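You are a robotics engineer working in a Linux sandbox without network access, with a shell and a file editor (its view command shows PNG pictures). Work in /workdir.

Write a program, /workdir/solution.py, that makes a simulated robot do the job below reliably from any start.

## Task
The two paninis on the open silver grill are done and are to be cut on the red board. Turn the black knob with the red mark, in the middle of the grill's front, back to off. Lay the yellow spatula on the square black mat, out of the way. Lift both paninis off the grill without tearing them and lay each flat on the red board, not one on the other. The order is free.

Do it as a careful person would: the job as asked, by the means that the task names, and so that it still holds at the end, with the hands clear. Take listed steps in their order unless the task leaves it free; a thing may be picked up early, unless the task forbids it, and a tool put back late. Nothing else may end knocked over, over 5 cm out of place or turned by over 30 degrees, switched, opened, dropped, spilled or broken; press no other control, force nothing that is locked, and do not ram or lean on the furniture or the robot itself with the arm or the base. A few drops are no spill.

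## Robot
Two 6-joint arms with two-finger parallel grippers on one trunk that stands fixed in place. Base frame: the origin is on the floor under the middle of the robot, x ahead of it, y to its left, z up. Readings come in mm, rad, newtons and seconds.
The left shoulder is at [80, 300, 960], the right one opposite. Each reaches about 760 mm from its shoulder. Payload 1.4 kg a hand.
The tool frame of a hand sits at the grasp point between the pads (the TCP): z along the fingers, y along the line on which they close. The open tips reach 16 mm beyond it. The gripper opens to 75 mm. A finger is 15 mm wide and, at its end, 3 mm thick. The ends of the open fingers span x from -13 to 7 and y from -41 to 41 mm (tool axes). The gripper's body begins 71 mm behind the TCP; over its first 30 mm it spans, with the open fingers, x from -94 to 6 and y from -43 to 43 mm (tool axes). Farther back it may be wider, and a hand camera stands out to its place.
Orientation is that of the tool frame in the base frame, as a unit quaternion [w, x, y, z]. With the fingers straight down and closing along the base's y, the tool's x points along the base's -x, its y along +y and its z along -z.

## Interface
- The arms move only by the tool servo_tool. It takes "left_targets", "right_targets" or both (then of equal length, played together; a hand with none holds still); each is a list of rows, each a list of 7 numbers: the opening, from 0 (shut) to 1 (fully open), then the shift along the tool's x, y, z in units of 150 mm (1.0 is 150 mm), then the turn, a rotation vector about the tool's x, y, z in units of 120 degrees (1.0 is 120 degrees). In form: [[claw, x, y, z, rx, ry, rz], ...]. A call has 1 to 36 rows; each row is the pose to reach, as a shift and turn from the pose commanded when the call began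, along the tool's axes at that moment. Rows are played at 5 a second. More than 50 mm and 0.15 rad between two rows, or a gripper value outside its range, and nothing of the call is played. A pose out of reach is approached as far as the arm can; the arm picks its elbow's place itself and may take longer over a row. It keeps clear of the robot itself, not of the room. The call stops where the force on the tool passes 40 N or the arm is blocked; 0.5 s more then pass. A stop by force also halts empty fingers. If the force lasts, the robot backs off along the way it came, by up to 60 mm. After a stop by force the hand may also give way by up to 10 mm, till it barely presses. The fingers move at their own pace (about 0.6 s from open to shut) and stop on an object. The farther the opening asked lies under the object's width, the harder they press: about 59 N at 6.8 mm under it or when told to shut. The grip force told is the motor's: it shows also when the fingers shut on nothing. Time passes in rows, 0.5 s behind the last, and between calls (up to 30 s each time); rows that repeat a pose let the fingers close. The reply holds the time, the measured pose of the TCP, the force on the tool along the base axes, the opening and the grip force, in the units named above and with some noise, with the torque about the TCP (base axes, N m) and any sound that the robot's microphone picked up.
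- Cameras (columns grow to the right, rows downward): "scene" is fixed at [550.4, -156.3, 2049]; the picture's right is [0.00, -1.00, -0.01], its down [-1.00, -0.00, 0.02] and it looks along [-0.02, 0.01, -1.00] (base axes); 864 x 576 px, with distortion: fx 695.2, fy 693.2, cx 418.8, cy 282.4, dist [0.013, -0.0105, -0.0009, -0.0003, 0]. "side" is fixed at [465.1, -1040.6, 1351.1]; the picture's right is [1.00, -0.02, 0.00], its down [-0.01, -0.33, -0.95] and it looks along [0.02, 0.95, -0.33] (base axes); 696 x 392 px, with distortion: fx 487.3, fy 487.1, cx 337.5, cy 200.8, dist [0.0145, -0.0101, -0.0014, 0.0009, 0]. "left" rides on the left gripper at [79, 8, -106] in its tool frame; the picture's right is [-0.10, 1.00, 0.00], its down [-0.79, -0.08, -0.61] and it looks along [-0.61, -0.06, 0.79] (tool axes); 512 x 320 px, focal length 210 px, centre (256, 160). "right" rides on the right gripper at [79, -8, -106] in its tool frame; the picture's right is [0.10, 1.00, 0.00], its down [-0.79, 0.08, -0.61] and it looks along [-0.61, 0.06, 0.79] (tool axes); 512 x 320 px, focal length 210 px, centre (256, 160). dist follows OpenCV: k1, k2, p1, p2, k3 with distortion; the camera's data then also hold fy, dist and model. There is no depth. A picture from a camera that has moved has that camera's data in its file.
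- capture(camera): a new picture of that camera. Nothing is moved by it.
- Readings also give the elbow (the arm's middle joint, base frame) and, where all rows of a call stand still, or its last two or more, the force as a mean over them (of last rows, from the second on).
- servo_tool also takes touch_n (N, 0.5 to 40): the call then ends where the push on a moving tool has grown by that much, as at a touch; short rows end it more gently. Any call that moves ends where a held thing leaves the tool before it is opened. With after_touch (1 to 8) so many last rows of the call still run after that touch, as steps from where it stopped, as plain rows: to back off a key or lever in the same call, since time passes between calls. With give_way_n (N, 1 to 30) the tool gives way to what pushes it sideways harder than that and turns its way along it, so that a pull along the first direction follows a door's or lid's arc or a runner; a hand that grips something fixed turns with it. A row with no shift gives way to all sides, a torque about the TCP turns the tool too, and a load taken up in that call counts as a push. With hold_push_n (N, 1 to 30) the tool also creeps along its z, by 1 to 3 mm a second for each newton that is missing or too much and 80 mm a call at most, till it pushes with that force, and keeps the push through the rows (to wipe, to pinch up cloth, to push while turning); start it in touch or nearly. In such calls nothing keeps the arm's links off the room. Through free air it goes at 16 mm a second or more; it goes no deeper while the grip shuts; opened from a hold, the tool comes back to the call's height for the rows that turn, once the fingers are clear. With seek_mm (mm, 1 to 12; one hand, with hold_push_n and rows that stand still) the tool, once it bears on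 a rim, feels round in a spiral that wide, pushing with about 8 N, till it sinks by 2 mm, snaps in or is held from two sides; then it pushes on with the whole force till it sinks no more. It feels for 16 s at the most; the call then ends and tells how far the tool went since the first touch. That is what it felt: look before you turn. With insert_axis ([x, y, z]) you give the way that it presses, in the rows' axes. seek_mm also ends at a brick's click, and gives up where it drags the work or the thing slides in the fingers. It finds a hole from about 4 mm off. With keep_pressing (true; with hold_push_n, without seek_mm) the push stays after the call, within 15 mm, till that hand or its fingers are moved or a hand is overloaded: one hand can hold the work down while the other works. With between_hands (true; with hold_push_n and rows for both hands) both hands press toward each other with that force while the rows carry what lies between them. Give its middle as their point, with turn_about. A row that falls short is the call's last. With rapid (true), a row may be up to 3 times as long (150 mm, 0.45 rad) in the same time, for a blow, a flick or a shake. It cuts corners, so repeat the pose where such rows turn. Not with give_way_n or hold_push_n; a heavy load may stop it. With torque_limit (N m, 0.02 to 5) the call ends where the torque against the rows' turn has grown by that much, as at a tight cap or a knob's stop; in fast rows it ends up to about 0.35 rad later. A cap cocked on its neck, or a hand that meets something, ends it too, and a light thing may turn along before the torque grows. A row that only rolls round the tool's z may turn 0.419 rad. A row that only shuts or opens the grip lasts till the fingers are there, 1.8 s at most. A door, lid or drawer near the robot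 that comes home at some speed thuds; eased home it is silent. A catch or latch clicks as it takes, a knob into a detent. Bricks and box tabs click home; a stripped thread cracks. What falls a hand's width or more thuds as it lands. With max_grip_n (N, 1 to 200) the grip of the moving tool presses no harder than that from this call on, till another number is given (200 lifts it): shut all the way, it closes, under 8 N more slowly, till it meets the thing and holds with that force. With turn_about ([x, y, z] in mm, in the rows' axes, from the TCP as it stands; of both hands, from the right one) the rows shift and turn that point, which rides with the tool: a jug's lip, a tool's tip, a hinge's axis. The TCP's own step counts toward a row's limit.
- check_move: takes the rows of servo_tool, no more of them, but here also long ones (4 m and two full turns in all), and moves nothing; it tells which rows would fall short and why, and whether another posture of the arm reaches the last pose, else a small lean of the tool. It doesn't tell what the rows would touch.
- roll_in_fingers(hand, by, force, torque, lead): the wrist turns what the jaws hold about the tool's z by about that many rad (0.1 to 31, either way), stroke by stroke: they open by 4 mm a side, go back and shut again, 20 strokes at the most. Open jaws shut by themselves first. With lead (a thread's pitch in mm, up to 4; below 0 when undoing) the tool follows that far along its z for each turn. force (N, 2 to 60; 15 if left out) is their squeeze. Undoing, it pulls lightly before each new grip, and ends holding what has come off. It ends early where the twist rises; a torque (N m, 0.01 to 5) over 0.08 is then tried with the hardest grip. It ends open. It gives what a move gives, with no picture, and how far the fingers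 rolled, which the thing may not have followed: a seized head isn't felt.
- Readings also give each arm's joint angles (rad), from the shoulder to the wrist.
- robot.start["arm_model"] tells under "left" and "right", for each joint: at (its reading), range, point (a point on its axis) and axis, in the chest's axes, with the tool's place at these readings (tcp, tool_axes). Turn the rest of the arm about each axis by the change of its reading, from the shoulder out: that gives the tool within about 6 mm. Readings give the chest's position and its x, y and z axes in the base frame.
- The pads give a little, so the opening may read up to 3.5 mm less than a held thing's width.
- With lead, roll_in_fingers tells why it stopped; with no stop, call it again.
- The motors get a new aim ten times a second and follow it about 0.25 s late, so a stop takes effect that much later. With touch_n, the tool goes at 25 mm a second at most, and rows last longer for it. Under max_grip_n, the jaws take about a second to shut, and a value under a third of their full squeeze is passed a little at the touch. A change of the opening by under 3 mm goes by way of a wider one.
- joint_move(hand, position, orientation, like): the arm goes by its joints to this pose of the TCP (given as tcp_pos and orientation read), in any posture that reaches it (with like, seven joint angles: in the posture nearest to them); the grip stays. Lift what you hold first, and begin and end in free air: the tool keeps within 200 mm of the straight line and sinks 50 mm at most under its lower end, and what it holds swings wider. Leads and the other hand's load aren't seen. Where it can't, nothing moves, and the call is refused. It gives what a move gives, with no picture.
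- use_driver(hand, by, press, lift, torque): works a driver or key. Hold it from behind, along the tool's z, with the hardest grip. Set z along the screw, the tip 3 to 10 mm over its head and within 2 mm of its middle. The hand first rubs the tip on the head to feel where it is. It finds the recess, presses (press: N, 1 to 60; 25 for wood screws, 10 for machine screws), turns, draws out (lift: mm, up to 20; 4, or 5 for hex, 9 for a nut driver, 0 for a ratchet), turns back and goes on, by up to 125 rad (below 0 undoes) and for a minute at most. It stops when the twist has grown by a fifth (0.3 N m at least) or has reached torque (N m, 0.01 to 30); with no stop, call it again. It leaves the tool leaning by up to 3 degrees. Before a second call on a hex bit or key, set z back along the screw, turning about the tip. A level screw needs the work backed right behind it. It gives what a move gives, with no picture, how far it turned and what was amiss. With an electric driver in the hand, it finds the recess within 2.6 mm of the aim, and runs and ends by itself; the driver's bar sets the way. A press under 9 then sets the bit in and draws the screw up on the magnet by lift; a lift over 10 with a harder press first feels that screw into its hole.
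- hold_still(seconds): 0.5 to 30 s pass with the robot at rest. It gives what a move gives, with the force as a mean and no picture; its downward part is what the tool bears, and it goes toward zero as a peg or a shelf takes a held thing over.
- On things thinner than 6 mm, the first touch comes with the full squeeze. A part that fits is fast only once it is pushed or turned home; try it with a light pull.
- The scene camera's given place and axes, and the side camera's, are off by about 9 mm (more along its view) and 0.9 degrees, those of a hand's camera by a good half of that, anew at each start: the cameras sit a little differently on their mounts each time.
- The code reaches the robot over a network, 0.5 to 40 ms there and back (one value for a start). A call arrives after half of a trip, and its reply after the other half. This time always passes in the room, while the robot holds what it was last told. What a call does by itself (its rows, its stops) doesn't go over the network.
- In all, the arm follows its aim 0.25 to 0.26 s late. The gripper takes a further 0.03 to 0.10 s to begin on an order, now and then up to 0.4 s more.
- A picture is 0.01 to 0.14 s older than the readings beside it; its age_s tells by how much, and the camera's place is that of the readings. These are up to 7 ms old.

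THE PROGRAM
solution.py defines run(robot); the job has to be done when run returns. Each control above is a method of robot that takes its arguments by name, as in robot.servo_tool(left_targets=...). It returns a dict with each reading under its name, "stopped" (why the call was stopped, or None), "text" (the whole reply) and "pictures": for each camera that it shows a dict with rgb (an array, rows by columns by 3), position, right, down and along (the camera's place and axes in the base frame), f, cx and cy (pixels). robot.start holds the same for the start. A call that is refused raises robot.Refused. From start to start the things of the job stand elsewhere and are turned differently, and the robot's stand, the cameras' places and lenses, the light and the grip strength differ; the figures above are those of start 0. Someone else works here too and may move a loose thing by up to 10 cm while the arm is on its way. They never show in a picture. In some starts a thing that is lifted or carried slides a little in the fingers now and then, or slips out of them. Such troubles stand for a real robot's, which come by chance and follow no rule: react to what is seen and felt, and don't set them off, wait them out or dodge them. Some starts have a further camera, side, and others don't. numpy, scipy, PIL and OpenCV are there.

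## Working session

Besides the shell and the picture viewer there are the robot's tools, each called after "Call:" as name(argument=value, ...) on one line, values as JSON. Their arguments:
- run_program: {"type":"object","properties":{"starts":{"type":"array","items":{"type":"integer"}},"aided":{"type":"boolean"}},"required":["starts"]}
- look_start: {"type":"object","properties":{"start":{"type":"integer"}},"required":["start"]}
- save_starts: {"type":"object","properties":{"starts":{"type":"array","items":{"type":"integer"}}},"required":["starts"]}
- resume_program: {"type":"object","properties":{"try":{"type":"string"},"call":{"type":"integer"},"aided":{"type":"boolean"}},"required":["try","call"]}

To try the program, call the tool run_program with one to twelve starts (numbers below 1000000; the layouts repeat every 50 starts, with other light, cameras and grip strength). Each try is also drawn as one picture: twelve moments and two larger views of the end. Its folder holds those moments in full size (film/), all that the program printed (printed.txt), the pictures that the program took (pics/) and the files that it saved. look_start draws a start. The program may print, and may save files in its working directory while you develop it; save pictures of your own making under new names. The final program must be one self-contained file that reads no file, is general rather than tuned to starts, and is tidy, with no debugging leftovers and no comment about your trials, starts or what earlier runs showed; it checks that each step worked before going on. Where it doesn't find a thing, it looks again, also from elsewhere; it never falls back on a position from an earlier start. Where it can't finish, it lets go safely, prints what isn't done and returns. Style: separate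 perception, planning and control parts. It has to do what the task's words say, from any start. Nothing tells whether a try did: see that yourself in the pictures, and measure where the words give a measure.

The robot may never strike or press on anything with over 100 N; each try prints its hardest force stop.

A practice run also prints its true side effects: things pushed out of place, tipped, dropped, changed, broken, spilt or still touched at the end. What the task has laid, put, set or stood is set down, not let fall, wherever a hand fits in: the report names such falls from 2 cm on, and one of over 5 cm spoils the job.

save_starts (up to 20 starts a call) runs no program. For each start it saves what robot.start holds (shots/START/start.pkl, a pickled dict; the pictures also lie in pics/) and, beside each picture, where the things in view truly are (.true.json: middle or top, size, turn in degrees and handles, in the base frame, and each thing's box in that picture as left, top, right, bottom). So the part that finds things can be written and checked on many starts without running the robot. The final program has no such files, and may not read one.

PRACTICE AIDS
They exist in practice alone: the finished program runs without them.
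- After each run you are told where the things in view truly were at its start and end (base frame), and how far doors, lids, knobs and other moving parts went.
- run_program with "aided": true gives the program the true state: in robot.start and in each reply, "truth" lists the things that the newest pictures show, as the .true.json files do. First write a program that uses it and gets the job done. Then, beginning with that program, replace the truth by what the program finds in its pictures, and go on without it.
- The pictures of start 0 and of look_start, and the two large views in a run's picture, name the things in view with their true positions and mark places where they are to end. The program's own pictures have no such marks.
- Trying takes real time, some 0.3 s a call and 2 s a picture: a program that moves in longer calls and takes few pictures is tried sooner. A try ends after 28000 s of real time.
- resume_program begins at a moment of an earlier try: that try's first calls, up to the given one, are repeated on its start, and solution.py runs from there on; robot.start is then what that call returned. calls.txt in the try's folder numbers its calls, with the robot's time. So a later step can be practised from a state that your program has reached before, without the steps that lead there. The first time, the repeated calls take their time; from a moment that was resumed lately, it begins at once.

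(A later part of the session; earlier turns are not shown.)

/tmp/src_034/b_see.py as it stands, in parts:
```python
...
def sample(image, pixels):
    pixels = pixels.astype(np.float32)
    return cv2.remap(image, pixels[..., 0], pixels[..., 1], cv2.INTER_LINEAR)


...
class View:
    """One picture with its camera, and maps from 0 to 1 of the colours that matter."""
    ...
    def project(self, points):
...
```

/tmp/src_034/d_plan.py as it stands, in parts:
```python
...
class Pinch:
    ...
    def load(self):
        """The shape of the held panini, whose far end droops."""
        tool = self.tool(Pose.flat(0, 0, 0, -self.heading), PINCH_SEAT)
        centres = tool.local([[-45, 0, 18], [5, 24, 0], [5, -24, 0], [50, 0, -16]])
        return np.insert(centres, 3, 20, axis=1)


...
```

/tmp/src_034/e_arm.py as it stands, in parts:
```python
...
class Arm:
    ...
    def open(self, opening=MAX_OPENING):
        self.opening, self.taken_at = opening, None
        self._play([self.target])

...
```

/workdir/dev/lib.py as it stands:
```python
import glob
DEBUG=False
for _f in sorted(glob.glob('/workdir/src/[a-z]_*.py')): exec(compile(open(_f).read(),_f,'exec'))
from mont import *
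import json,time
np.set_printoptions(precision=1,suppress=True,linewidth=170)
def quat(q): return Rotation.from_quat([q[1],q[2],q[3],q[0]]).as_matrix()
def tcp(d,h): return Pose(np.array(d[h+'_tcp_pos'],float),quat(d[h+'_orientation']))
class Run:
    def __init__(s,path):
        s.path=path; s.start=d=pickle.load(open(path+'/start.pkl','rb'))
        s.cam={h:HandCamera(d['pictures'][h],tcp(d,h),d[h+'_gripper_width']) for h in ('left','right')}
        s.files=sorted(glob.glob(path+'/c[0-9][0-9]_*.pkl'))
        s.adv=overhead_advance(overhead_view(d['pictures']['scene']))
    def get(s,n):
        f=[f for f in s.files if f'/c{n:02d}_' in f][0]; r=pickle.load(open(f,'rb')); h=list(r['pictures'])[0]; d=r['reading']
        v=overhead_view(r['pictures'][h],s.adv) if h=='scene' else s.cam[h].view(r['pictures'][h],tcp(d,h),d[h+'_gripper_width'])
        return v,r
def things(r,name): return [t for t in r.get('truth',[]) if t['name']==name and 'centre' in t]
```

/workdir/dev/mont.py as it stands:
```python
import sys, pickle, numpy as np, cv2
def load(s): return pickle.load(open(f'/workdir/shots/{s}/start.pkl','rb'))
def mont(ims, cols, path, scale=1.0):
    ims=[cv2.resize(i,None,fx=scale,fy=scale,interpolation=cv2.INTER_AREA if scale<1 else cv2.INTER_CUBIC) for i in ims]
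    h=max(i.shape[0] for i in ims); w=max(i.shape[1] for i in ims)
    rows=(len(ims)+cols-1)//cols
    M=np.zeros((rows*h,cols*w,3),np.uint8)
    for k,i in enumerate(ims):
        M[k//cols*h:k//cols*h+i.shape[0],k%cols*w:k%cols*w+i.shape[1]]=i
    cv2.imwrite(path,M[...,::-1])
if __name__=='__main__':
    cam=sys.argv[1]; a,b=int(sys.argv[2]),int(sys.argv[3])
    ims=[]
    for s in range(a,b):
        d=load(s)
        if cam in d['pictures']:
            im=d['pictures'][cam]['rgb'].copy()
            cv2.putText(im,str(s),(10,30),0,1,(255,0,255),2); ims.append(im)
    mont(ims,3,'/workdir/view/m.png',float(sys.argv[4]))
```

Call:
run_program(starts=[302,308,310,311,314,316,318,320,321,322,323,324])

```text
start 302: the program ran to its end; ended at 169 s after 102 calls; force stops 0; side effects: none; picture: runs/034_start302/film.png
truly, at the start (base frame, mm): function dial middle [512.0, -518.0, 957.0], turned to 80.5 degrees (shut 0.0, open 80.0); high heat spatula middle [550.0, -181.0, 936.0], turned -90.0 degrees; table mat top [484.0, 194.0, 916.0], turned -160.0 degrees; panini middle [620.0, -457.0, 1024.0]; board top [550.0, -180.0, 921.0], turned 0.0 degrees; panini middle [616.0, -590.0, 1024.0]; table mat middle [484.0, 194.0, 913.0], turned -160.0 degrees; heat dial middle [512.0, -590.0, 956.0], turned to 216.0 degrees (shut 0.0, open 216.0); dinner plate middle [550.0, 600.0, 922.0], turned -90.0 degrees; top right drawer unit drawer middle [542.0, -590.0, 778.0], slid to 0.0 (shut 0.0, open 475.0); panini grill middle [650.0, -520.0, 974.0], turned -90.0 degrees; left cabinet drawer middle [542.0, 555.0, 778.0], slid to 0.0 (shut 0.0, open 475.0); plastic board middle [550.0, -180.0, 915.0], turned 0.0 degrees
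truly, at the end (base frame, mm): function dial middle [512.0, -518.0, 957.0], turned to 0.8 degrees (shut 0.0, open 80.0); high heat spatula middle [490.0, 180.0, 932.0], turned -27.0 degrees; table mat top [484.0, 192.0, 916.0], turned -160.0 degrees; panini middle [612.0, -164.0, 941.0]; board top [550.0, -180.0, 921.0], turned 0.0 degrees; panini middle [480.0, -203.0, 941.0]; heat dial middle [512.0, -590.0, 956.0], turned to 216.0 degrees (shut 0.0, open 216.0); dinner plate middle [550.0, 600.0, 922.0], turned -90.0 degrees; left cabinet drawer middle [542.0, 555.0, 778.0], slid to 0.0 (shut 0.0, open 475.0); panini grill middle [650.0, -520.0, 974.0], turned -90.0 degrees; top right drawer unit drawer middle [542.0, -590.0, 778.0], slid to 0.0 (shut 0.0, open 475.0); table mat middle [484.0, 192.0, 913.0], turned -160.0 degrees; drip drawer middle [660.0, -632.0, 929.0], slid to 0.0 (shut 0.0, open 95.0)
truly, parts that move: function dial turns from 0 (shut) to 80 (open) degrees: 80.5 at the start, 0.8 to 80.5 on the way, 0.8 at the end; heat dial turns from 0 (shut) to 216 (open) degrees: 216 at the start, 216 to 216 on the way, 216 at the end; top right drawer unit drawer slides from 0 (shut) to 475 (open) mm: 0 at the start, 0 to 0 on the way, 0 at the end; left cabinet drawer slides from 0 (shut) to 475 (open) mm: 0 at the start, 0 to 0 on the way, 0 at the end; drip drawer slides from 0 (shut) to 95 (open) mm: 0 at the start, 0 to 0 on the way, 0 at the end; second right drawer unit drawer slides from 0 (shut) to 475 (open) mm: 0 at the start, 0 to 0 on the way, 0 at the end; upper grill plate turns from 0 (shut) to 21 (open) degrees: 2.6 at the start, 2 to 2.6 on the way, 2 at the end; grill lid turns from 0 (shut) to 90 (open) degrees: 90 at the start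, 90 to 90 on the way, 90 at the end
spatula: stopped in row 12 (right hand): the held thing left the tool; the commanded pose is now the measured one

start 308: the program ran to its end; ended at 153 s after 93 calls; force stops 0; side effects: none; picture: runs/034_start308/film.png
truly, at the start (base frame, mm): function dial middle [512.0, -518.0, 957.0], turned to 80.5 degrees (shut 0.0, open 80.0); high heat spatula middle [550.0, -181.0, 936.0], turned -90.0 degrees; table mat top [572.0, 245.0, 916.0], turned -75.0 degrees; panini middle [620.0, -457.0, 1024.0]; board top [550.0, -180.0, 921.0], turned 0.0 degrees; panini middle [616.0, -590.0, 1024.0]; table mat middle [572.0, 245.0, 913.0], turned -75.0 degrees; heat dial middle [512.0, -590.0, 956.0], turned to 216.0 degrees (shut 0.0, open 216.0); dinner plate middle [550.0, 600.0, 922.0], turned -90.0 degrees; top right drawer unit drawer middle [542.0, -590.0, 778.0], slid to 0.0 (shut 0.0, open 475.0); panini grill middle [650.0, -520.0, 974.0], turned -90.0 degrees; left cabinet drawer middle [542.0, 555.0, 778.0], slid to 0.0 (shut 0.0, open 475.0); plastic board middle [550.0, -180.0, 915.0], turned 0.0 degrees
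truly, at the end (base frame, mm): function dial middle [512.0, -518.0, 957.0], turned to 0.6 degrees (shut 0.0, open 80.0); high heat spatula middle [560.0, 240.0, 932.0], turned -31.0 degrees; table mat top [572.0, 244.0, 916.0], turned -75.0 degrees; panini middle [603.0, -163.0, 941.0]; board top [550.0, -180.0, 921.0], turned 0.0 degrees; panini middle [458.0, -216.0, 941.0]; heat dial middle [512.0, -590.0, 956.0], turned to 216.0 degrees (shut 0.0, open 216.0); dinner plate middle [550.0, 600.0, 922.0], turned -90.0 degrees; panini grill middle [650.0, -520.0, 974.0], turned -90.0 degrees; top right drawer unit drawer middle [542.0, -590.0, 778.0], slid to 0.0 (shut 0.0, open 475.0); table mat middle [572.0, 244.0, 913.0], turned -75.0 degrees
truly, parts that move: function dial turns from 0 (shut) to 80 (open) degrees: 80.5 at the start, 0.5 to 80.5 on the way, 0.6 at the end; heat dial turns from 0 (shut) to 216 (open) degrees: 216 at the start, 216 to 216 on the way, 216 at the end; top right drawer unit drawer slides from 0 (shut) to 475 (open) mm: 0 at the start, 0 to 0 on the way, 0 at the end; left cabinet drawer slides from 0 (shut) to 475 (open) mm: 0 at the start, 0 to 0 on the way, 0 at the end; second right drawer unit drawer slides from 0 (shut) to 475 (open) mm: 0 at the start, 0 to 0 on the way, 0 at the end; upper grill plate turns from 0 (shut) to 21 (open) degrees: 2.6 at the start, 2.2 to 2.6 on the way, 2.2 at the end; grill lid turns from 0 (shut) to 90 (open) degrees: 90 at the start, 90 to 90 on the way, 90 at the end; middle cabinet drawer slides from 0 (shut) to 475 (open) mm: 0 at the start, 0 to 0 on the way, 0 at the end

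start 310: the program ran to its end; ended at 158 s after 97 calls; force stops 0; side effects: none; picture: runs/034_start310/film.png
truly, at the start (base frame, mm): function dial middle [512.0, -518.0, 957.0], turned to 80.5 degrees (shut 0.0, open 80.0); high heat spatula middle [550.0, -181.0, 936.0], turned -90.0 degrees; table mat top [490.0, 209.0, 916.0], turned 18.0 degrees; panini middle [620.0, -457.0, 1024.0]; board top [550.0, -180.0, 921.0], turned 0.0 degrees; panini middle [616.0, -590.0, 1024.0]; table mat middle [490.0, 209.0, 913.0], turned 18.0 degrees; heat dial middle [512.0, -590.0, 956.0], turned to 216.0 degrees (shut 0.0, open 216.0); dinner plate middle [550.0, 600.0, 922.0], turned -90.0 degrees; top right drawer unit drawer middle [542.0, -590.0, 778.0], slid to 0.0 (shut 0.0, open 475.0); panini grill middle [650.0, -520.0, 974.0], turned -90.0 degrees; left cabinet drawer middle [542.0, 555.0, 778.0], slid to 0.0 (shut 0.0, open 475.0); plastic board middle [550.0, -180.0, 915.0], turned 0.0 degrees
truly, at the end (base frame, mm): function dial middle [512.0, -518.0, 957.0], turned to 0.1 degrees (shut 0.0, open 80.0); high heat spatula middle [503.0, 215.0, 932.0], turned -28.0 degrees; table mat top [490.0, 209.0, 916.0], turned 18.0 degrees; panini middle [617.0, -149.0, 941.0]; board top [550.0, -180.0, 921.0], turned 0.0 degrees; panini middle [487.0, -184.0, 941.0]; heat dial middle [512.0, -590.0, 956.0], turned to 216.0 degrees (shut 0.0, open 216.0); panini grill middle [650.0, -520.0, 974.0], turned -90.0 degrees; table mat middle [490.0, 209.0, 913.0], turned 18.0 degrees; top right drawer unit drawer middle [542.0, -590.0, 778.0], slid to 0.0 (shut 0.0, open 475.0)
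truly, parts that move: function dial turns from 0 (shut) to 80 (open) degrees: 80.5 at the start, 0.1 to 80.5 on the way, 0.1 at the end; heat dial turns from 0 (shut) to 216 (open) degrees: 216 at the start, 216 to 216 on the way, 216 at the end; top right drawer unit drawer slides from 0 (shut) to 475 (open) mm: 0 at the start, 0 to 0 on the way, 0 at the end; left cabinet drawer slides from 0 (shut) to 475 (open) mm: 0 at the start, 0 to 0 on the way, 0 at the end; second right drawer unit drawer slides from 0 (shut) to 475 (open) mm: 0 at the start, 0 to 0 on the way, 0 at the end; upper grill plate turns from 0 (shut) to 21 (open) degrees: 2.6 at the start, 0.9 to 2.6 on the way, 0.9 at the end; grill lid turns from 0 (shut) to 90 (open) degrees: 90 at the start, 90 to 90 on the way, 90 at the end; middle cabinet drawer slides from 0 (shut) to 475 (open) mm: 0 at the start, 0 to 0 on the way, 0 at the end

start 311: the program ran to its end; ended at 159 s after 92 calls; force stops 0; side effects: none; picture: runs/034_start311/film.png
truly, at the start (base frame, mm): function dial middle [512.0, -468.0, 957.0], turned to 80.5 degrees (shut 0.0, open 80.0); high heat spatula middle [550.0, -131.0, 936.0], turned -90.0 degrees; table mat top [528.0, 238.0, 916.0], turned -122.0 degrees; panini middle [620.0, -407.0, 1024.0]; board top [550.0, -130.0, 921.0], turned 0.0 degrees; panini middle [616.0, -540.0, 1024.0]; table mat middle [528.0, 238.0, 913.0], turned -122.0 degrees; heat dial middle [512.0, -540.0, 956.0], turned to 216.0 degrees (shut 0.0, open 216.0); top right drawer unit drawer middle [542.0, -540.0, 778.0], slid to 0.0 (shut 0.0, open 475.0); panini grill middle [650.0, -470.0, 974.0], turned -90.0 degrees; middle cabinet drawer middle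 [542.0, 35.0, 778.0], slid to 0.0 (shut 0.0, open 475.0); dinner plate middle [550.0, 650.0, 922.0], turned -90.0 degrees
truly, at the end (base frame, mm): function dial middle [512.0, -468.0, 957.0], turned to -0.3 degrees (shut 0.0, open 80.0); high heat spatula middle [524.0, 234.0, 932.0], turned 15.0 degrees; table mat top [528.0, 238.0, 916.0], turned -123.0 degrees; panini middle [611.0, -121.0, 941.0]; board top [551.0, -131.0, 921.0], turned 0.0 degrees; panini middle [482.0, -155.0, 941.0]; heat dial middle [512.0, -540.0, 956.0], turned to 216.0 degrees (shut 0.0, open 216.0); dinner plate middle [550.0, 650.0, 922.0], turned -90.0 degrees; table mat middle [528.0, 238.0, 913.0], turned -123.0 degrees; panini grill middle [650.0, -470.0, 974.0], turned -90.0 degrees; top right drawer unit drawer middle [542.0, -540.0, 778.0], slid to 0.0 (shut 0.0, open 475.0)
truly, parts that move: function dial turns from 0 (shut) to 80 (open) degrees: 80.5 at the start, -0.3 to 80.5 on the way, -0.3 at the end; heat dial turns from 0 (shut) to 216 (open) degrees: 216 at the start, 216 to 216 on the way, 216 at the end; top right drawer unit drawer slides from 0 (shut) to 475 (open) mm: 0 at the start, 0 to 0 on the way, 0 at the end; middle cabinet drawer slides from 0 (shut) to 475 (open) mm: 0 at the start, 0 to 0 on the way, 0 at the end; second right drawer unit drawer slides from 0 (shut) to 475 (open) mm: 0 at the start, 0 to 0 on the way, 0 at the end; upper grill plate turns from 0 (shut) to 21 (open) degrees: 2.6 at the start, 2.1 to 2.6 on the way, 2.1 at the end; grill lid turns from 0 (shut) to 90 (open) degrees: 90 at the start, 90 to 90 on the way, 90 at the end; left cabinet drawer slides from 0 (shut) to 475 (open) mm: 0 at the start, 0 to 0 on the way,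 0 at the end

start 314: the program ran to its end; ended at 178 s after 108 calls; force stops 0; side effects: none; picture: runs/034_start314/film.png
truly, at the start (base frame, mm): function dial middle [512.0, -518.0, 957.0], turned to 80.5 degrees (shut 0.0, open 80.0); high heat spatula middle [550.0, -181.0, 936.0], turned -90.0 degrees; table mat top [551.0, 240.0, 916.0], turned -62.0 degrees; panini middle [620.0, -457.0, 1024.0]; board top [550.0, -180.0, 921.0], turned 0.0 degrees; panini middle [616.0, -590.0, 1024.0]; table mat middle [551.0, 240.0, 913.0], turned -62.0 degrees; heat dial middle [512.0, -590.0, 956.0], turned to 216.0 degrees (shut 0.0, open 216.0); dinner plate middle [550.0, 600.0, 922.0], turned -90.0 degrees; top right drawer unit drawer middle [542.0, -590.0, 778.0], slid to 0.0 (shut 0.0, open 475.0); panini grill middle [650.0, -520.0, 974.0], turned -90.0 degrees; left cabinet drawer middle [542.0, 555.0, 778.0], slid to 0.0 (shut 0.0, open 475.0); plastic board middle [550.0, -180.0, 915.0], turned 0.0 degrees
truly, at the end (base frame, mm): function dial middle [512.0, -518.0, 957.0], turned to -0.2 degrees (shut 0.0, open 80.0); high heat spatula middle [554.0, 231.0, 932.0], turned -26.0 degrees; table mat top [550.0, 234.0, 916.0], turned -62.0 degrees; panini middle [608.0, -167.0, 941.0]; board top [550.0, -180.0, 921.0], turned 0.0 degrees; panini middle [473.0, -202.0, 941.0]; heat dial middle [512.0, -590.0, 956.0], turned to 216.0 degrees (shut 0.0, open 216.0); dinner plate middle [550.0, 600.0, 922.0], turned -90.0 degrees; panini grill middle [650.0, -520.0, 974.0], turned -90.0 degrees; left cabinet drawer middle [542.0, 555.0, 778.0], slid to 0.0 (shut 0.0, open 475.0); top right drawer unit drawer middle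 [542.0, -590.0, 778.0], slid to 0.0 (shut 0.0, open 475.0); table mat middle [550.0, 234.0, 913.0], turned -62.0 degrees; plastic board middle [550.0, -180.0, 915.0], turned 0.0 degrees
truly, parts that move: function dial turns from 0 (shut) to 80 (open) degrees: 80.5 at the start, -0.2 to 80.5 on the way, -0.2 at the end; heat dial turns from 0 (shut) to 216 (open) degrees: 216 at the start, 216 to 216 on the way, 216 at the end; top right drawer unit drawer slides from 0 (shut) to 475 (open) mm: 0 at the start, 0 to 0 on the way, 0 at the end; left cabinet drawer slides from 0 (shut) to 475 (open) mm: 0 at the start, 0 to 0 on the way, 0 at the end; second right drawer unit drawer slides from 0 (shut) to 475 (open) mm: 0 at the start, 0 to 0 on the way, 0 at the end; upper grill plate turns from 0 (shut) to 21 (open) degrees: 2.6 at the start, 2.1 to 2.6 on the way, 2.1 at the end; grill lid turns from 0 (shut) to 90 (open) degrees: 90 at the start, 90 to 90 on the way, 90 at the end; middle cabinet drawer slides from 0 (shut) to 475 (open) mm: 0 at the start, 0 to 0 on the way, 0 at the end
spatula: stopped in row 13 (right hand): the held thing left the tool; the commanded pose is now the measured one

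start 316: the program ran to its end; ended at 141 s after 86 calls; force stops 0; side effects: none; picture: runs/034_start316/film.png
truly, at the start (base frame, mm): function dial middle [512.0, -518.0, 957.0], turned to 80.5 degrees (shut 0.0, open 80.0); high heat spatula middle [550.0, -181.0, 936.0], turned -90.0 degrees; table mat top [492.0, 215.0, 916.0], turned 171.0 degrees; panini middle [620.0, -457.0, 1024.0]; board top [550.0, -180.0, 921.0], turned 0.0 degrees; panini middle [616.0, -590.0, 1024.0]; table mat middle [492.0, 215.0, 913.0], turned 171.0 degrees; heat dial middle [512.0, -590.0, 956.0], turned to 216.0 degrees (shut 0.0, open 216.0); dinner plate middle [550.0, 600.0, 922.0], turned -90.0 degrees; top right drawer unit drawer middle [542.0, -590.0, 778.0], slid to 0.0 (shut 0.0, open 475.0); panini grill middle [650.0, -520.0, 974.0], turned -90.0 degrees; left cabinet drawer middle [542.0, 555.0, 778.0], slid to 0.0 (shut 0.0, open 475.0); plastic board middle [550.0, -180.0, 915.0], turned 0.0 degrees
truly, at the end (base frame, mm): function dial middle [512.0, -518.0, 957.0], turned to -0.8 degrees (shut 0.0, open 80.0); high heat spatula middle [489.0, 194.0, 932.0], turned -53.0 degrees; table mat top [492.0, 215.0, 916.0], turned 171.0 degrees; panini middle [602.0, -174.0, 941.0]; board top [550.0, -180.0, 921.0], turned 0.0 degrees; panini middle [465.0, -225.0, 941.0]; heat dial middle [512.0, -590.0, 956.0], turned to 216.0 degrees (shut 0.0, open 216.0); dinner plate middle [550.0, 600.0, 922.0], turned -90.0 degrees; panini grill middle [650.0, -520.0, 974.0], turned -90.0 degrees; table mat middle [492.0, 215.0, 913.0], turned 171.0 degrees; top right drawer unit drawer middle [542.0, -590.0, 778.0], slid to 0.0 (shut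 0.0, open 475.0); plastic board middle [550.0, -180.0, 915.0], turned 0.0 degrees
truly, parts that move: function dial turns from 0 (shut) to 80 (open) degrees: 80.5 at the start, -0.9 to 80.5 on the way, -0.8 at the end; heat dial turns from 0 (shut) to 216 (open) degrees: 216 at the start, 216 to 216 on the way, 216 at the end; top right drawer unit drawer slides from 0 (shut) to 475 (open) mm: 0 at the start, 0 to 0 on the way, 0 at the end; left cabinet drawer slides from 0 (shut) to 475 (open) mm: 0 at the start, 0 to 0 on the way, 0 at the end; second right drawer unit drawer slides from 0 (shut) to 475 (open) mm: 0 at the start, 0 to 0 on the way, 0 at the end; upper grill plate turns from 0 (shut) to 21 (open) degrees: 2.6 at the start, 2.2 to 2.6 on the way, 2.2 at the end; grill lid turns from 0 (shut) to 90 (open) degrees: 90 at the start, 90 to 90 on the way, 90 at the end; middle cabinet drawer slides from 0 (shut) to 475 (open) mm: 0 at the start, 0 to 0 on the way, 0 at the end

start 318: the program ran to its end; ended at 145 s after 87 calls; force stops 0; side effects: none; picture: runs/034_start318/film.png
truly, at the start (base frame, mm): function dial middle [512.0, -518.0, 957.0], turned to 80.5 degrees (shut 0.0, open 80.0); high heat spatula middle [550.0, -181.0, 936.0], turned -90.0 degrees; table mat top [483.0, 235.0, 916.0], turned 25.0 degrees; panini middle [620.0, -457.0, 1024.0]; board top [550.0, -180.0, 921.0], turned 0.0 degrees; panini middle [616.0, -590.0, 1024.0]; table mat middle [483.0, 235.0, 913.0], turned 25.0 degrees; heat dial middle [512.0, -590.0, 956.0], turned to 216.0 degrees (shut 0.0, open 216.0); dinner plate middle [550.0, 600.0, 922.0], turned -90.0 degrees; top right drawer unit drawer middle [542.0,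 -590.0, 778.0], slid to 0.0 (shut 0.0, open 475.0); panini grill middle [650.0, -520.0, 974.0], turned -90.0 degrees; left cabinet drawer middle [542.0, 555.0, 778.0], slid to 0.0 (shut 0.0, open 475.0); plastic board middle [550.0, -180.0, 915.0], turned 0.0 degrees
truly, at the end (base frame, mm): function dial middle [512.0, -518.0, 957.0], turned to 0.4 degrees (shut 0.0, open 80.0); high heat spatula middle [481.0, 231.0, 932.0], turned -18.0 degrees; table mat top [483.0, 235.0, 916.0], turned 25.0 degrees; panini middle [609.0, -158.0, 941.0]; board top [550.0, -180.0, 921.0], turned 0.0 degrees; panini middle [465.0, -189.0, 941.0]; heat dial middle [512.0, -590.0, 956.0], turned to 216.0 degrees (shut 0.0, open 216.0); dinner plate middle [550.0, 600.0, 922.0], turned -90.0 degrees; table mat middle [483.0, 235.0, 913.0], turned 25.0 degrees; panini grill middle [650.0, -520.0, 974.0], turned -90.0 degrees; top right drawer unit drawer middle [542.0, -590.0, 778.0], slid to 0.0 (shut 0.0, open 475.0); drip drawer middle [660.0, -632.0, 929.0], slid to 0.0 (shut 0.0, open 95.0)
truly, parts that move: function dial turns from 0 (shut) to 80 (open) degrees: 80.5 at the start, 0.4 to 80.5 on the way, 0.4 at the end; heat dial turns from 0 (shut) to 216 (open) degrees: 216 at the start, 216 to 216 on the way, 216 at the end; top right drawer unit drawer slides from 0 (shut) to 475 (open) mm: 0 at the start, 0 to 0 on the way, 0 at the end; left cabinet drawer slides from 0 (shut) to 475 (open) mm: 0 at the start, 0 to 0 on the way, 0 at the end; drip drawer slides from 0 (shut) to 95 (open) mm: 0 at the start, 0 to 0 on the way, 0 at the end; second right drawer unit drawer slides from 0 (shut) to 475 (open) mm: 0 at the start, 0 to 0 on the way, 0 at the end; upper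 grill plate turns from 0 (shut) to 21 (open) degrees: 2.6 at the start, 2.1 to 2.6 on the way, 2.1 at the end; grill lid turns from 0 (shut) to 90 (open) degrees: 90 at the start, 90 to 90 on the way, 90 at the end

start 320: the program ran to its end; ended at 128 s after 78 calls; force stops 0; side effects: none; picture: runs/034_start320/film.png
truly, at the start (base frame, mm): function dial middle [512.0, -518.0, 957.0], turned to 80.5 degrees (shut 0.0, open 80.0); high heat spatula middle [550.0, -181.0, 936.0], turned -90.0 degrees; table mat top [447.0, 156.0, 916.0], turned -158.0 degrees; panini middle [620.0, -457.0, 1024.0]; board top [550.0, -180.0, 921.0], turned 0.0 degrees; panini middle [616.0, -590.0, 1024.0]; table mat middle [447.0, 156.0, 913.0], turned -158.0 degrees; heat dial middle [512.0, -590.0, 956.0], turned to 216.0 degrees (shut 0.0, open 216.0); dinner plate middle [550.0, 600.0, 922.0], turned -90.0 degrees; top right drawer unit drawer middle [542.0, -590.0, 778.0], slid to 0.0 (shut 0.0, open 475.0); panini grill middle [650.0, -520.0, 974.0], turned -90.0 degrees; left cabinet drawer middle [542.0, 555.0, 778.0], slid to 0.0 (shut 0.0, open 475.0); plastic board middle [550.0, -180.0, 915.0], turned 0.0 degrees
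truly, at the end (base frame, mm): function dial middle [512.0, -518.0, 957.0], turned to 0.1 degrees (shut 0.0, open 80.0); high heat spatula middle [450.0, 150.0, 932.0], turned -30.0 degrees; table mat top [447.0, 156.0, 916.0], turned -158.0 degrees; panini middle [598.0, -165.0, 941.0]; board top [550.0, -180.0, 921.0], turned 0.0 degrees; panini middle [462.0, -216.0, 941.0]; heat dial middle [512.0, -590.0, 956.0], turned to 216.0 degrees (shut 0.0, open 216.0); dinner plate middle [550.0, 600.0, 922.0], turned -90.0 degrees; panini grill middle [650.0, -520.0, 974.0], turned -90.0 degrees; left cabinet drawer middle [542.0, 555.0, 778.0], slid to 0.0 (shut 0.0, open 475.0); top right drawer unit drawer middle [542.0, -590.0, 778.0], slid to 0.0 (shut 0.0, open 475.0); table mat middle [447.0, 156.0, 913.0], turned -158.0 degrees; plastic board middle [550.0, -180.0, 915.0], turned 0.0 degrees
truly, parts that move: function dial turns from 0 (shut) to 80 (open) degrees: 80.5 at the start, 0.1 to 80.5 on the way, 0.1 at the end; heat dial turns from 0 (shut) to 216 (open) degrees: 216 at the start, 216 to 216 on the way, 216 at the end; top right drawer unit drawer slides from 0 (shut) to 475 (open) mm: 0 at the start, 0 to 0 on the way, 0 at the end; left cabinet drawer slides from 0 (shut) to 475 (open) mm: 0 at the start, 0 to 0 on the way, 0 at the end; second right drawer unit drawer slides from 0 (shut) to 475 (open) mm: 0 at the start, 0 to 0 on the way, 0 at the end; upper grill plate turns from 0 (shut) to 21 (open) degrees: 2.6 at the start, 1.9 to 2.6 on the way, 1.9 at the end; grill lid turns from 0 (shut) to 90 (open) degrees: 90 at the start, 90 to 90 on the way, 90 at the end; middle cabinet drawer slides from 0 (shut) to 475 (open) mm: 0 at the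 start, 0 to 0 on the way, 0 at the end

start 321: the program ran to its end; ended at 153 s after 92 calls; force stops 0; side effects: none; picture: runs/034_start321/film.png
truly, at the start (base frame, mm): function dial middle [512.0, -518.0, 957.0], turned to 80.5 degrees (shut 0.0, open 80.0); high heat spatula middle [550.0, -181.0, 936.0], turned -90.0 degrees; table mat top [483.0, 165.0, 916.0], turned 84.0 degrees; panini middle [620.0, -457.0, 1024.0]; board top [550.0, -180.0, 921.0], turned 0.0 degrees; panini middle [616.0, -590.0, 1024.0]; table mat middle [483.0, 165.0, 913.0], turned 84.0 degrees; heat dial middle [512.0, -590.0, 956.0], turned to 216.0 degrees (shut 0.0, open 216.0); dinner plate middle [550.0, 600.0, 922.0], turned -90.0 degrees; top right drawer unit drawer middle [542.0, -590.0, 778.0], slid to 0.0 (shut 0.0, open 475.0); panini grill middle [650.0, -520.0, 974.0], turned -90.0 degrees; left cabinet drawer middle [542.0, 555.0, 778.0], slid to 0.0 (shut 0.0, open 475.0); plastic board middle [550.0, -180.0, 915.0], turned 0.0 degrees
truly, at the end (base frame, mm): function dial middle [512.0, -518.0, 957.0], turned to -0.5 degrees (shut 0.0, open 80.0); high heat spatula middle [497.0, 154.0, 932.0], turned -54.0 degrees; table mat top [483.0, 164.0, 916.0], turned 84.0 degrees; panini middle [617.0, -169.0, 941.0]; board top [550.0, -180.0, 921.0], turned 0.0 degrees; panini middle [486.0, -207.0, 941.0]; heat dial middle [512.0, -590.0, 956.0], turned to 216.0 degrees (shut 0.0, open 216.0); dinner plate middle [550.0, 600.0, 922.0], turned -90.0 degrees; panini grill middle [650.0, -520.0, 974.0], turned -90.0 degrees; left cabinet drawer middle [542.0, 555.0, 778.0], slid to 0.0 (shut 0.0, open 475.0); top right drawer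 unit drawer middle [542.0, -590.0, 778.0], slid to 0.0 (shut 0.0, open 475.0); table mat middle [483.0, 164.0, 913.0], turned 84.0 degrees; plastic board middle [550.0, -180.0, 915.0], turned 0.0 degrees
truly, parts that move: function dial turns from 0 (shut) to 80 (open) degrees: 80.5 at the start, -2 to 80.5 on the way, -0.5 at the end; heat dial turns from 0 (shut) to 216 (open) degrees: 216 at the start, 216 to 216 on the way, 216 at the end; top right drawer unit drawer slides from 0 (shut) to 475 (open) mm: 0 at the start, 0 to 0 on the way, 0 at the end; left cabinet drawer slides from 0 (shut) to 475 (open) mm: 0 at the start, 0 to 0 on the way, 0 at the end; second right drawer unit drawer slides from 0 (shut) to 475 (open) mm: 0 at the start, 0 to 0 on the way, 0 at the end; upper grill plate turns from 0 (shut) to 21 (open) degrees: 2.6 at the start, 2 to 2.6 on the way, 2 at the end; grill lid turns from 0 (shut) to 90 (open) degrees: 90 at the start, 90 to 90 on the way, 90 at the end; middle cabinet drawer slides from 0 (shut) to 475 (open) mm: 0 at the start, 0 to 0 on the way, 0 at the end

start 322: the program ran to its end; ended at 148 s after 90 calls; force stops 0; side effects: none; picture: runs/034_start322/film.png
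truly, at the start (base frame, mm): function dial middle [512.0, -518.0, 957.0], turned to 80.5 degrees (shut 0.0, open 80.0); high heat spatula middle [550.0, -181.0, 936.0], turned -90.0 degrees; table mat top [564.0, 146.0, 916.0], turned 173.0 degrees; panini middle [620.0, -457.0, 1024.0]; board top [550.0, -180.0, 921.0], turned 0.0 degrees; panini middle [616.0, -590.0, 1024.0]; heat dial middle [512.0, -590.0, 956.0], turned to 216.0 degrees (shut 0.0, open 216.0); table mat middle [564.0, 146.0, 913.0], turned 173.0 degrees; dinner plate middle [550.0, 600.0, 922.0], turned -90.0 degrees; top right drawer unit drawer middle [542.0, -590.0, 778.0], slid to 0.0 (shut 0.0, open 475.0); panini grill middle [650.0, -520.0, 974.0], turned -90.0 degrees; left cabinet drawer middle [542.0, 555.0, 778.0], slid to 0.0 (shut 0.0, open 475.0); plastic board middle [550.0, -180.0, 915.0], turned 0.0 degrees
truly, at the end (base frame, mm): function dial middle [512.0, -518.0, 957.0], turned to -0.4 degrees (shut 0.0, open 80.0); high heat spatula middle [574.0, 127.0, 932.0], turned -143.0 degrees; table mat top [563.0, 147.0, 916.0], turned 172.0 degrees; panini middle [616.0, -172.0, 941.0]; board top [550.0, -180.0, 921.0], turned 0.0 degrees; panini middle [483.0, -212.0, 941.0]; heat dial middle [512.0, -590.0, 956.0], turned to 216.0 degrees (shut 0.0, open 216.0); dinner plate middle [550.0, 600.0, 922.0], turned -90.0 degrees; panini grill middle [650.0, -520.0, 974.0], turned -90.0 degrees; left cabinet drawer middle [542.0, 555.0, 778.0], slid to 0.0 (shut 0.0, open 475.0); top right drawer unit drawer middle [542.0, -590.0, 778.0], slid to 0.0 (shut 0.0, open 475.0); plastic board middle [550.0, -180.0, 915.0], turned 0.0 degrees
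truly, parts that move: function dial turns from 0 (shut) to 80 (open) degrees: 80.5 at the start, -0.5 to 80.5 on the way, -0.4 at the end; heat dial turns from 0 (shut) to 216 (open) degrees: 216 at the start, 216 to 216 on the way, 216 at the end; top right drawer unit drawer slides from 0 (shut) to 475 (open) mm: 0 at the start, 0 to 0 on the way, 0 at the end; left cabinet drawer slides from 0 (shut) to 475 (open) mm: 0 at the start, 0 to 0 on the way, 0 at the end; second right drawer unit drawer slides from 0 (shut) to 475 (open) mm: 0 at the start, 0 to 0 on the way, 0 at the end; upper grill plate turns from 0 (shut) to 21 (open) degrees: 2.6 at the start, 1.8 to 2.6 on the way, 1.8 at the end; grill lid turns from 0 (shut) to 90 (open) degrees: 90 at the start, 90 to 90 on the way, 90 at the end; middle cabinet drawer slides from 0 (shut) to 475 (open) mm: 0 at the start, 0 to 0 on the way, 0 at the end

start 323: the program ran to its end; ended at 149 s after 93 calls; force stops 0; side effects: none; picture: runs/034_start323/film.png
truly, at the start (base frame, mm): function dial middle [512.0, -518.0, 957.0], turned to 80.5 degrees (shut 0.0, open 80.0); high heat spatula middle [550.0, -181.0, 936.0], turned -90.0 degrees; table mat top [574.0, 172.0, 916.0], turned -65.0 degrees; panini middle [620.0, -457.0, 1024.0]; board top [550.0, -180.0, 921.0], turned 0.0 degrees; panini middle [616.0, -590.0, 1024.0]; heat dial middle [512.0, -590.0, 956.0], turned to 216.0 degrees (shut 0.0, open 216.0); table mat middle [574.0, 172.0, 913.0], turned -65.0 degrees; dinner plate middle [550.0, 600.0, 922.0], turned -90.0 degrees; top right drawer unit drawer middle [542.0, -590.0, 778.0], slid to 0.0 (shut 0.0, open 475.0); panini grill middle [650.0, -520.0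, 974.0], turned -90.0 degrees; left cabinet drawer middle [542.0, 555.0, 778.0], slid to 0.0 (shut 0.0, open 475.0); plastic board middle [550.0, -180.0, 915.0], turned 0.0 degrees
truly, at the end (base frame, mm): function dial middle [512.0, -518.0, 957.0], turned to 1.0 degrees (shut 0.0, open 80.0); high heat spatula middle [572.0, 164.0, 932.0], turned -110.0 degrees; table mat top [574.0, 172.0, 916.0], turned -65.0 degrees; panini middle [602.0, -174.0, 941.0]; board top [550.0, -180.0, 921.0], turned 0.0 degrees; panini middle [469.0, -216.0, 941.0]; heat dial middle [512.0, -590.0, 956.0], turned to 216.0 degrees (shut 0.0, open 216.0); dinner plate middle [550.0, 600.0, 922.0], turned -90.0 degrees; panini grill middle [650.0, -520.0, 974.0], turned -90.0 degrees; left cabinet drawer middle [542.0, 555.0, 778.0], slid to 0.0 (shut 0.0, open 475.0); top right drawer unit drawer middle [542.0, -590.0, 778.0], slid to 0.0 (shut 0.0, open 475.0); drip drawer middle [660.0, -632.0, 929.0], slid to 0.0 (shut 0.0, open 95.0); plastic board middle [550.0, -180.0, 915.0], turned 0.0 degrees
truly, parts that move: function dial turns from 0 (shut) to 80 (open) degrees: 80.5 at the start, 1 to 80.5 on the way, 1 at the end; heat dial turns from 0 (shut) to 216 (open) degrees: 216 at the start, 216 to 216 on the way, 216 at the end; top right drawer unit drawer slides from 0 (shut) to 475 (open) mm: 0 at the start, 0 to 0 on the way, 0 at the end; left cabinet drawer slides from 0 (shut) to 475 (open) mm: 0 at the start, 0 to 0 on the way, 0 at the end; drip drawer slides from 0 (shut) to 95 (open) mm: 0 at the start, 0 to 0 on the way, 0 at the end; second right drawer unit drawer slides from 0 (shut) to 475 (open) mm: 0 at the start, 0 to 0 on the way, 0 at the end;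 upper grill plate turns from 0 (shut) to 21 (open) degrees: 2.6 at the start, 2.1 to 2.6 on the way, 2.1 at the end; grill lid turns from 0 (shut) to 90 (open) degrees: 90 at the start, 90 to 90 on the way, 90 at the end

start 324: the program ran to its end; ended at 161 s after 96 calls; force stops 0; side effects: none; picture: runs/034_start324/film.png
truly, at the start (base frame, mm): function dial middle [512.0, -518.0, 957.0], turned to 80.5 degrees (shut 0.0, open 80.0); high heat spatula middle [550.0, -181.0, 936.0], turned -90.0 degrees; table mat top [482.0, 249.0, 916.0], turned 12.0 degrees; panini middle [620.0, -457.0, 1024.0]; board top [550.0, -180.0, 921.0], turned 0.0 degrees; panini middle [616.0, -590.0, 1024.0]; table mat middle [482.0, 249.0, 913.0], turned 12.0 degrees; heat dial middle [512.0, -590.0, 956.0], turned to 216.0 degrees (shut 0.0, open 216.0); dinner plate middle [550.0, 600.0, 922.0], turned -90.0 degrees; top right drawer unit drawer middle [542.0, -590.0, 778.0], slid to 0.0 (shut 0.0, open 475.0); panini grill middle [650.0, -520.0, 974.0], turned -90.0 degrees; left cabinet drawer middle [542.0, 555.0, 778.0], slid to 0.0 (shut 0.0, open 475.0); plastic board middle [550.0, -180.0, 915.0], turned 0.0 degrees
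truly, at the end (base frame, mm): function dial middle [512.0, -518.0, 957.0], turned to -0.5 degrees (shut 0.0, open 80.0); high heat spatula middle [491.0, 247.0, 932.0], turned -30.0 degrees; table mat top [482.0, 249.0, 916.0], turned 12.0 degrees; panini middle [610.0, -159.0, 941.0]; board top [550.0, -180.0, 921.0], turned 0.0 degrees; panini middle [484.0, -196.0, 941.0]; heat dial middle [512.0, -590.0, 956.0], turned to 216.0 degrees (shut 0.0, open 216.0); dinner plate middle [550.0, 600.0, 922.0], turned -90.0 degrees; table mat middle [482.0, 249.0, 913.0], turned 12.0 degrees; left cabinet drawer middle [542.0, 555.0, 778.0], slid to 0.0 (shut 0.0, open 475.0); panini grill middle [650.0, -520.0, 974.0], turned -90.0 degrees; top right drawer unit drawer middle [542.0, -590.0, 778.0], slid to 0.0 (shut 0.0, open 475.0)
truly, parts that move: function dial turns from 0 (shut) to 80 (open) degrees: 80.5 at the start, -0.5 to 80.5 on the way, -0.5 at the end; heat dial turns from 0 (shut) to 216 (open) degrees: 216 at the start, 216 to 216 on the way, 216 at the end; top right drawer unit drawer slides from 0 (shut) to 475 (open) mm: 0 at the start, 0 to 0 on the way, 0 at the end; left cabinet drawer slides from 0 (shut) to 475 (open) mm: 0 at the start, 0 to 0 on the way, 0 at the end; second right drawer unit drawer slides from 0 (shut) to 475 (open) mm: 0 at the start, 0 to 0 on the way, 0 at the end; upper grill plate turns from 0 (shut) to 21 (open) degrees: 2.6 at the start, 2 to 2.6 on the way, 2 at the end; grill lid turns from 0 (shut) to 90 (open) degrees: 90 at the start, 90 to 90 on the way, 90 at the end; middle cabinet drawer slides from 0 (shut) to 475 (open) mm: 0 at the start, 0 to 0 on the way, 0 at the end
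```

```bash
cd /workdir; cat dev/ends.py; for r in runs/034_*; do echo "$r: $(cat $r/printed.txt | head -3)"; done; ls runs/034_start302/film; cat runs/034_start302/calls.txt | cut -c1-140 | sed -n 22,50p
```

```text
import sys,glob,pickle,cv2,numpy as np
from lib import *
ims=[]
for p in sorted(glob.glob(f'/workdir/runs/{sys.argv[1]}'),key=lambda f:int(f.split('start')[-1])):
    f=sorted(glob.glob(p+'/c*_scene.pkl'),key=lambda f:int(f.split('/c')[-1].split('_')[0]))[-1]
    v=View(pickle.load(open(f,'rb'))['pictures']['scene'])
    x,y=np.meshgrid(np.arange(820,280,-2.),np.arange(480,-760,-2.),indexing='ij')
    im=sample(v.rgb,v.project(np.stack([x,y,0*x+930],-1))).copy(); cv2.putText(im,p.split('start')[-1],(5,25),0,0.9,(255,0,255),2); ims.append(im)
mont(ims,2 if len(ims)<9 else 3,'/workdir/view/a.png',1 if len(ims)<9 else 0.8)
runs/034_start302: spatula: stopped in row 12 (right hand): the held thing left the tool; the commanded pose is now the measured one
runs/034_start308: 
runs/034_start310: 
runs/034_start311: 
runs/034_start314: spatula: stopped in row 13 (right hand): the held thing left the tool; the commanded pose is now the measured one
runs/034_start316: 
runs/034_start318: 
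runs/034_start320: 
runs/034_start321: 
runs/034_start322: 
runs/034_start323: 
runs/034_start324: 
00_0s.png
01_20s.png
02_34s.png
03_50s.png
04_69s.png
05_79s.png
06_94s.png
07_108s.png
08_123s.png
09_141s.png
10_160s.png
11_169s.png
22 35.0 s servo_tool
23 36.7 s servo_tool
24 38.8 s servo_tool
25 40.7 s servo_tool
26 43.5 s servo_tool
27 44.4 s servo_tool
28 45.5 s servo_tool
29 49.3 s servo_tool
30 50.0 s joint_move
31 50.0 s capture
32 56.6 s servo_tool
33 56.6 s capture
34 57.9 s servo_tool
35 59.1 s servo_tool
36 59.8 s servo_tool
37 61.5 s servo_tool
38 62.3 s servo_tool
39 63.0 s servo_tool
40 65.1 s servo_tool
41 67.0 s servo_tool
42 68.9 s servo_tool
43 68.9 s capture
44 71.2 s servo_tool
45 72.1 s servo_tool
46 73.2 s servo_tool
47 78.9 s servo_tool
48 78.9 s capture
49 84.4 s servo_tool
50 84.4 s capture
```

```bash
cd /workdir; cat > dev/ends2.py <<'E'
import sys,glob,json,cv2,numpy as np
from lib import *
from PIL import Image
ims=[]
for p in sorted(glob.glob(f'/workdir/runs/{sys.argv[1]}'),key=lambda f:int(f.split('start')[-1])):
    f=sorted(glob.glob(p+'/pics/*_scene.png'))[-1]
    d=json.load(open(f[:-4]+'.json')); d['rgb']=np.array(Image.open(f).convert('RGB'))
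    v=View(d)
    x,y=np.meshgrid(np.arange(820,280,-2.),np.arange(480,-760,-2.),indexing='ij')
    im=sample(v.rgb,v.project(np.stack([x,y,0*x+930],-1))).copy(); cv2.putText(im,p.split('start')[-1],(5,25),0,0.9,(255,0,255),2); ims.append(im)
mont(ims,2 if len(ims)<9 else 3,'/workdir/view/a.png',1 if len(ims)<9 else 0.8)
E
cd dev; python3 ends2.py '034_*'
```

```text
(no output)
```

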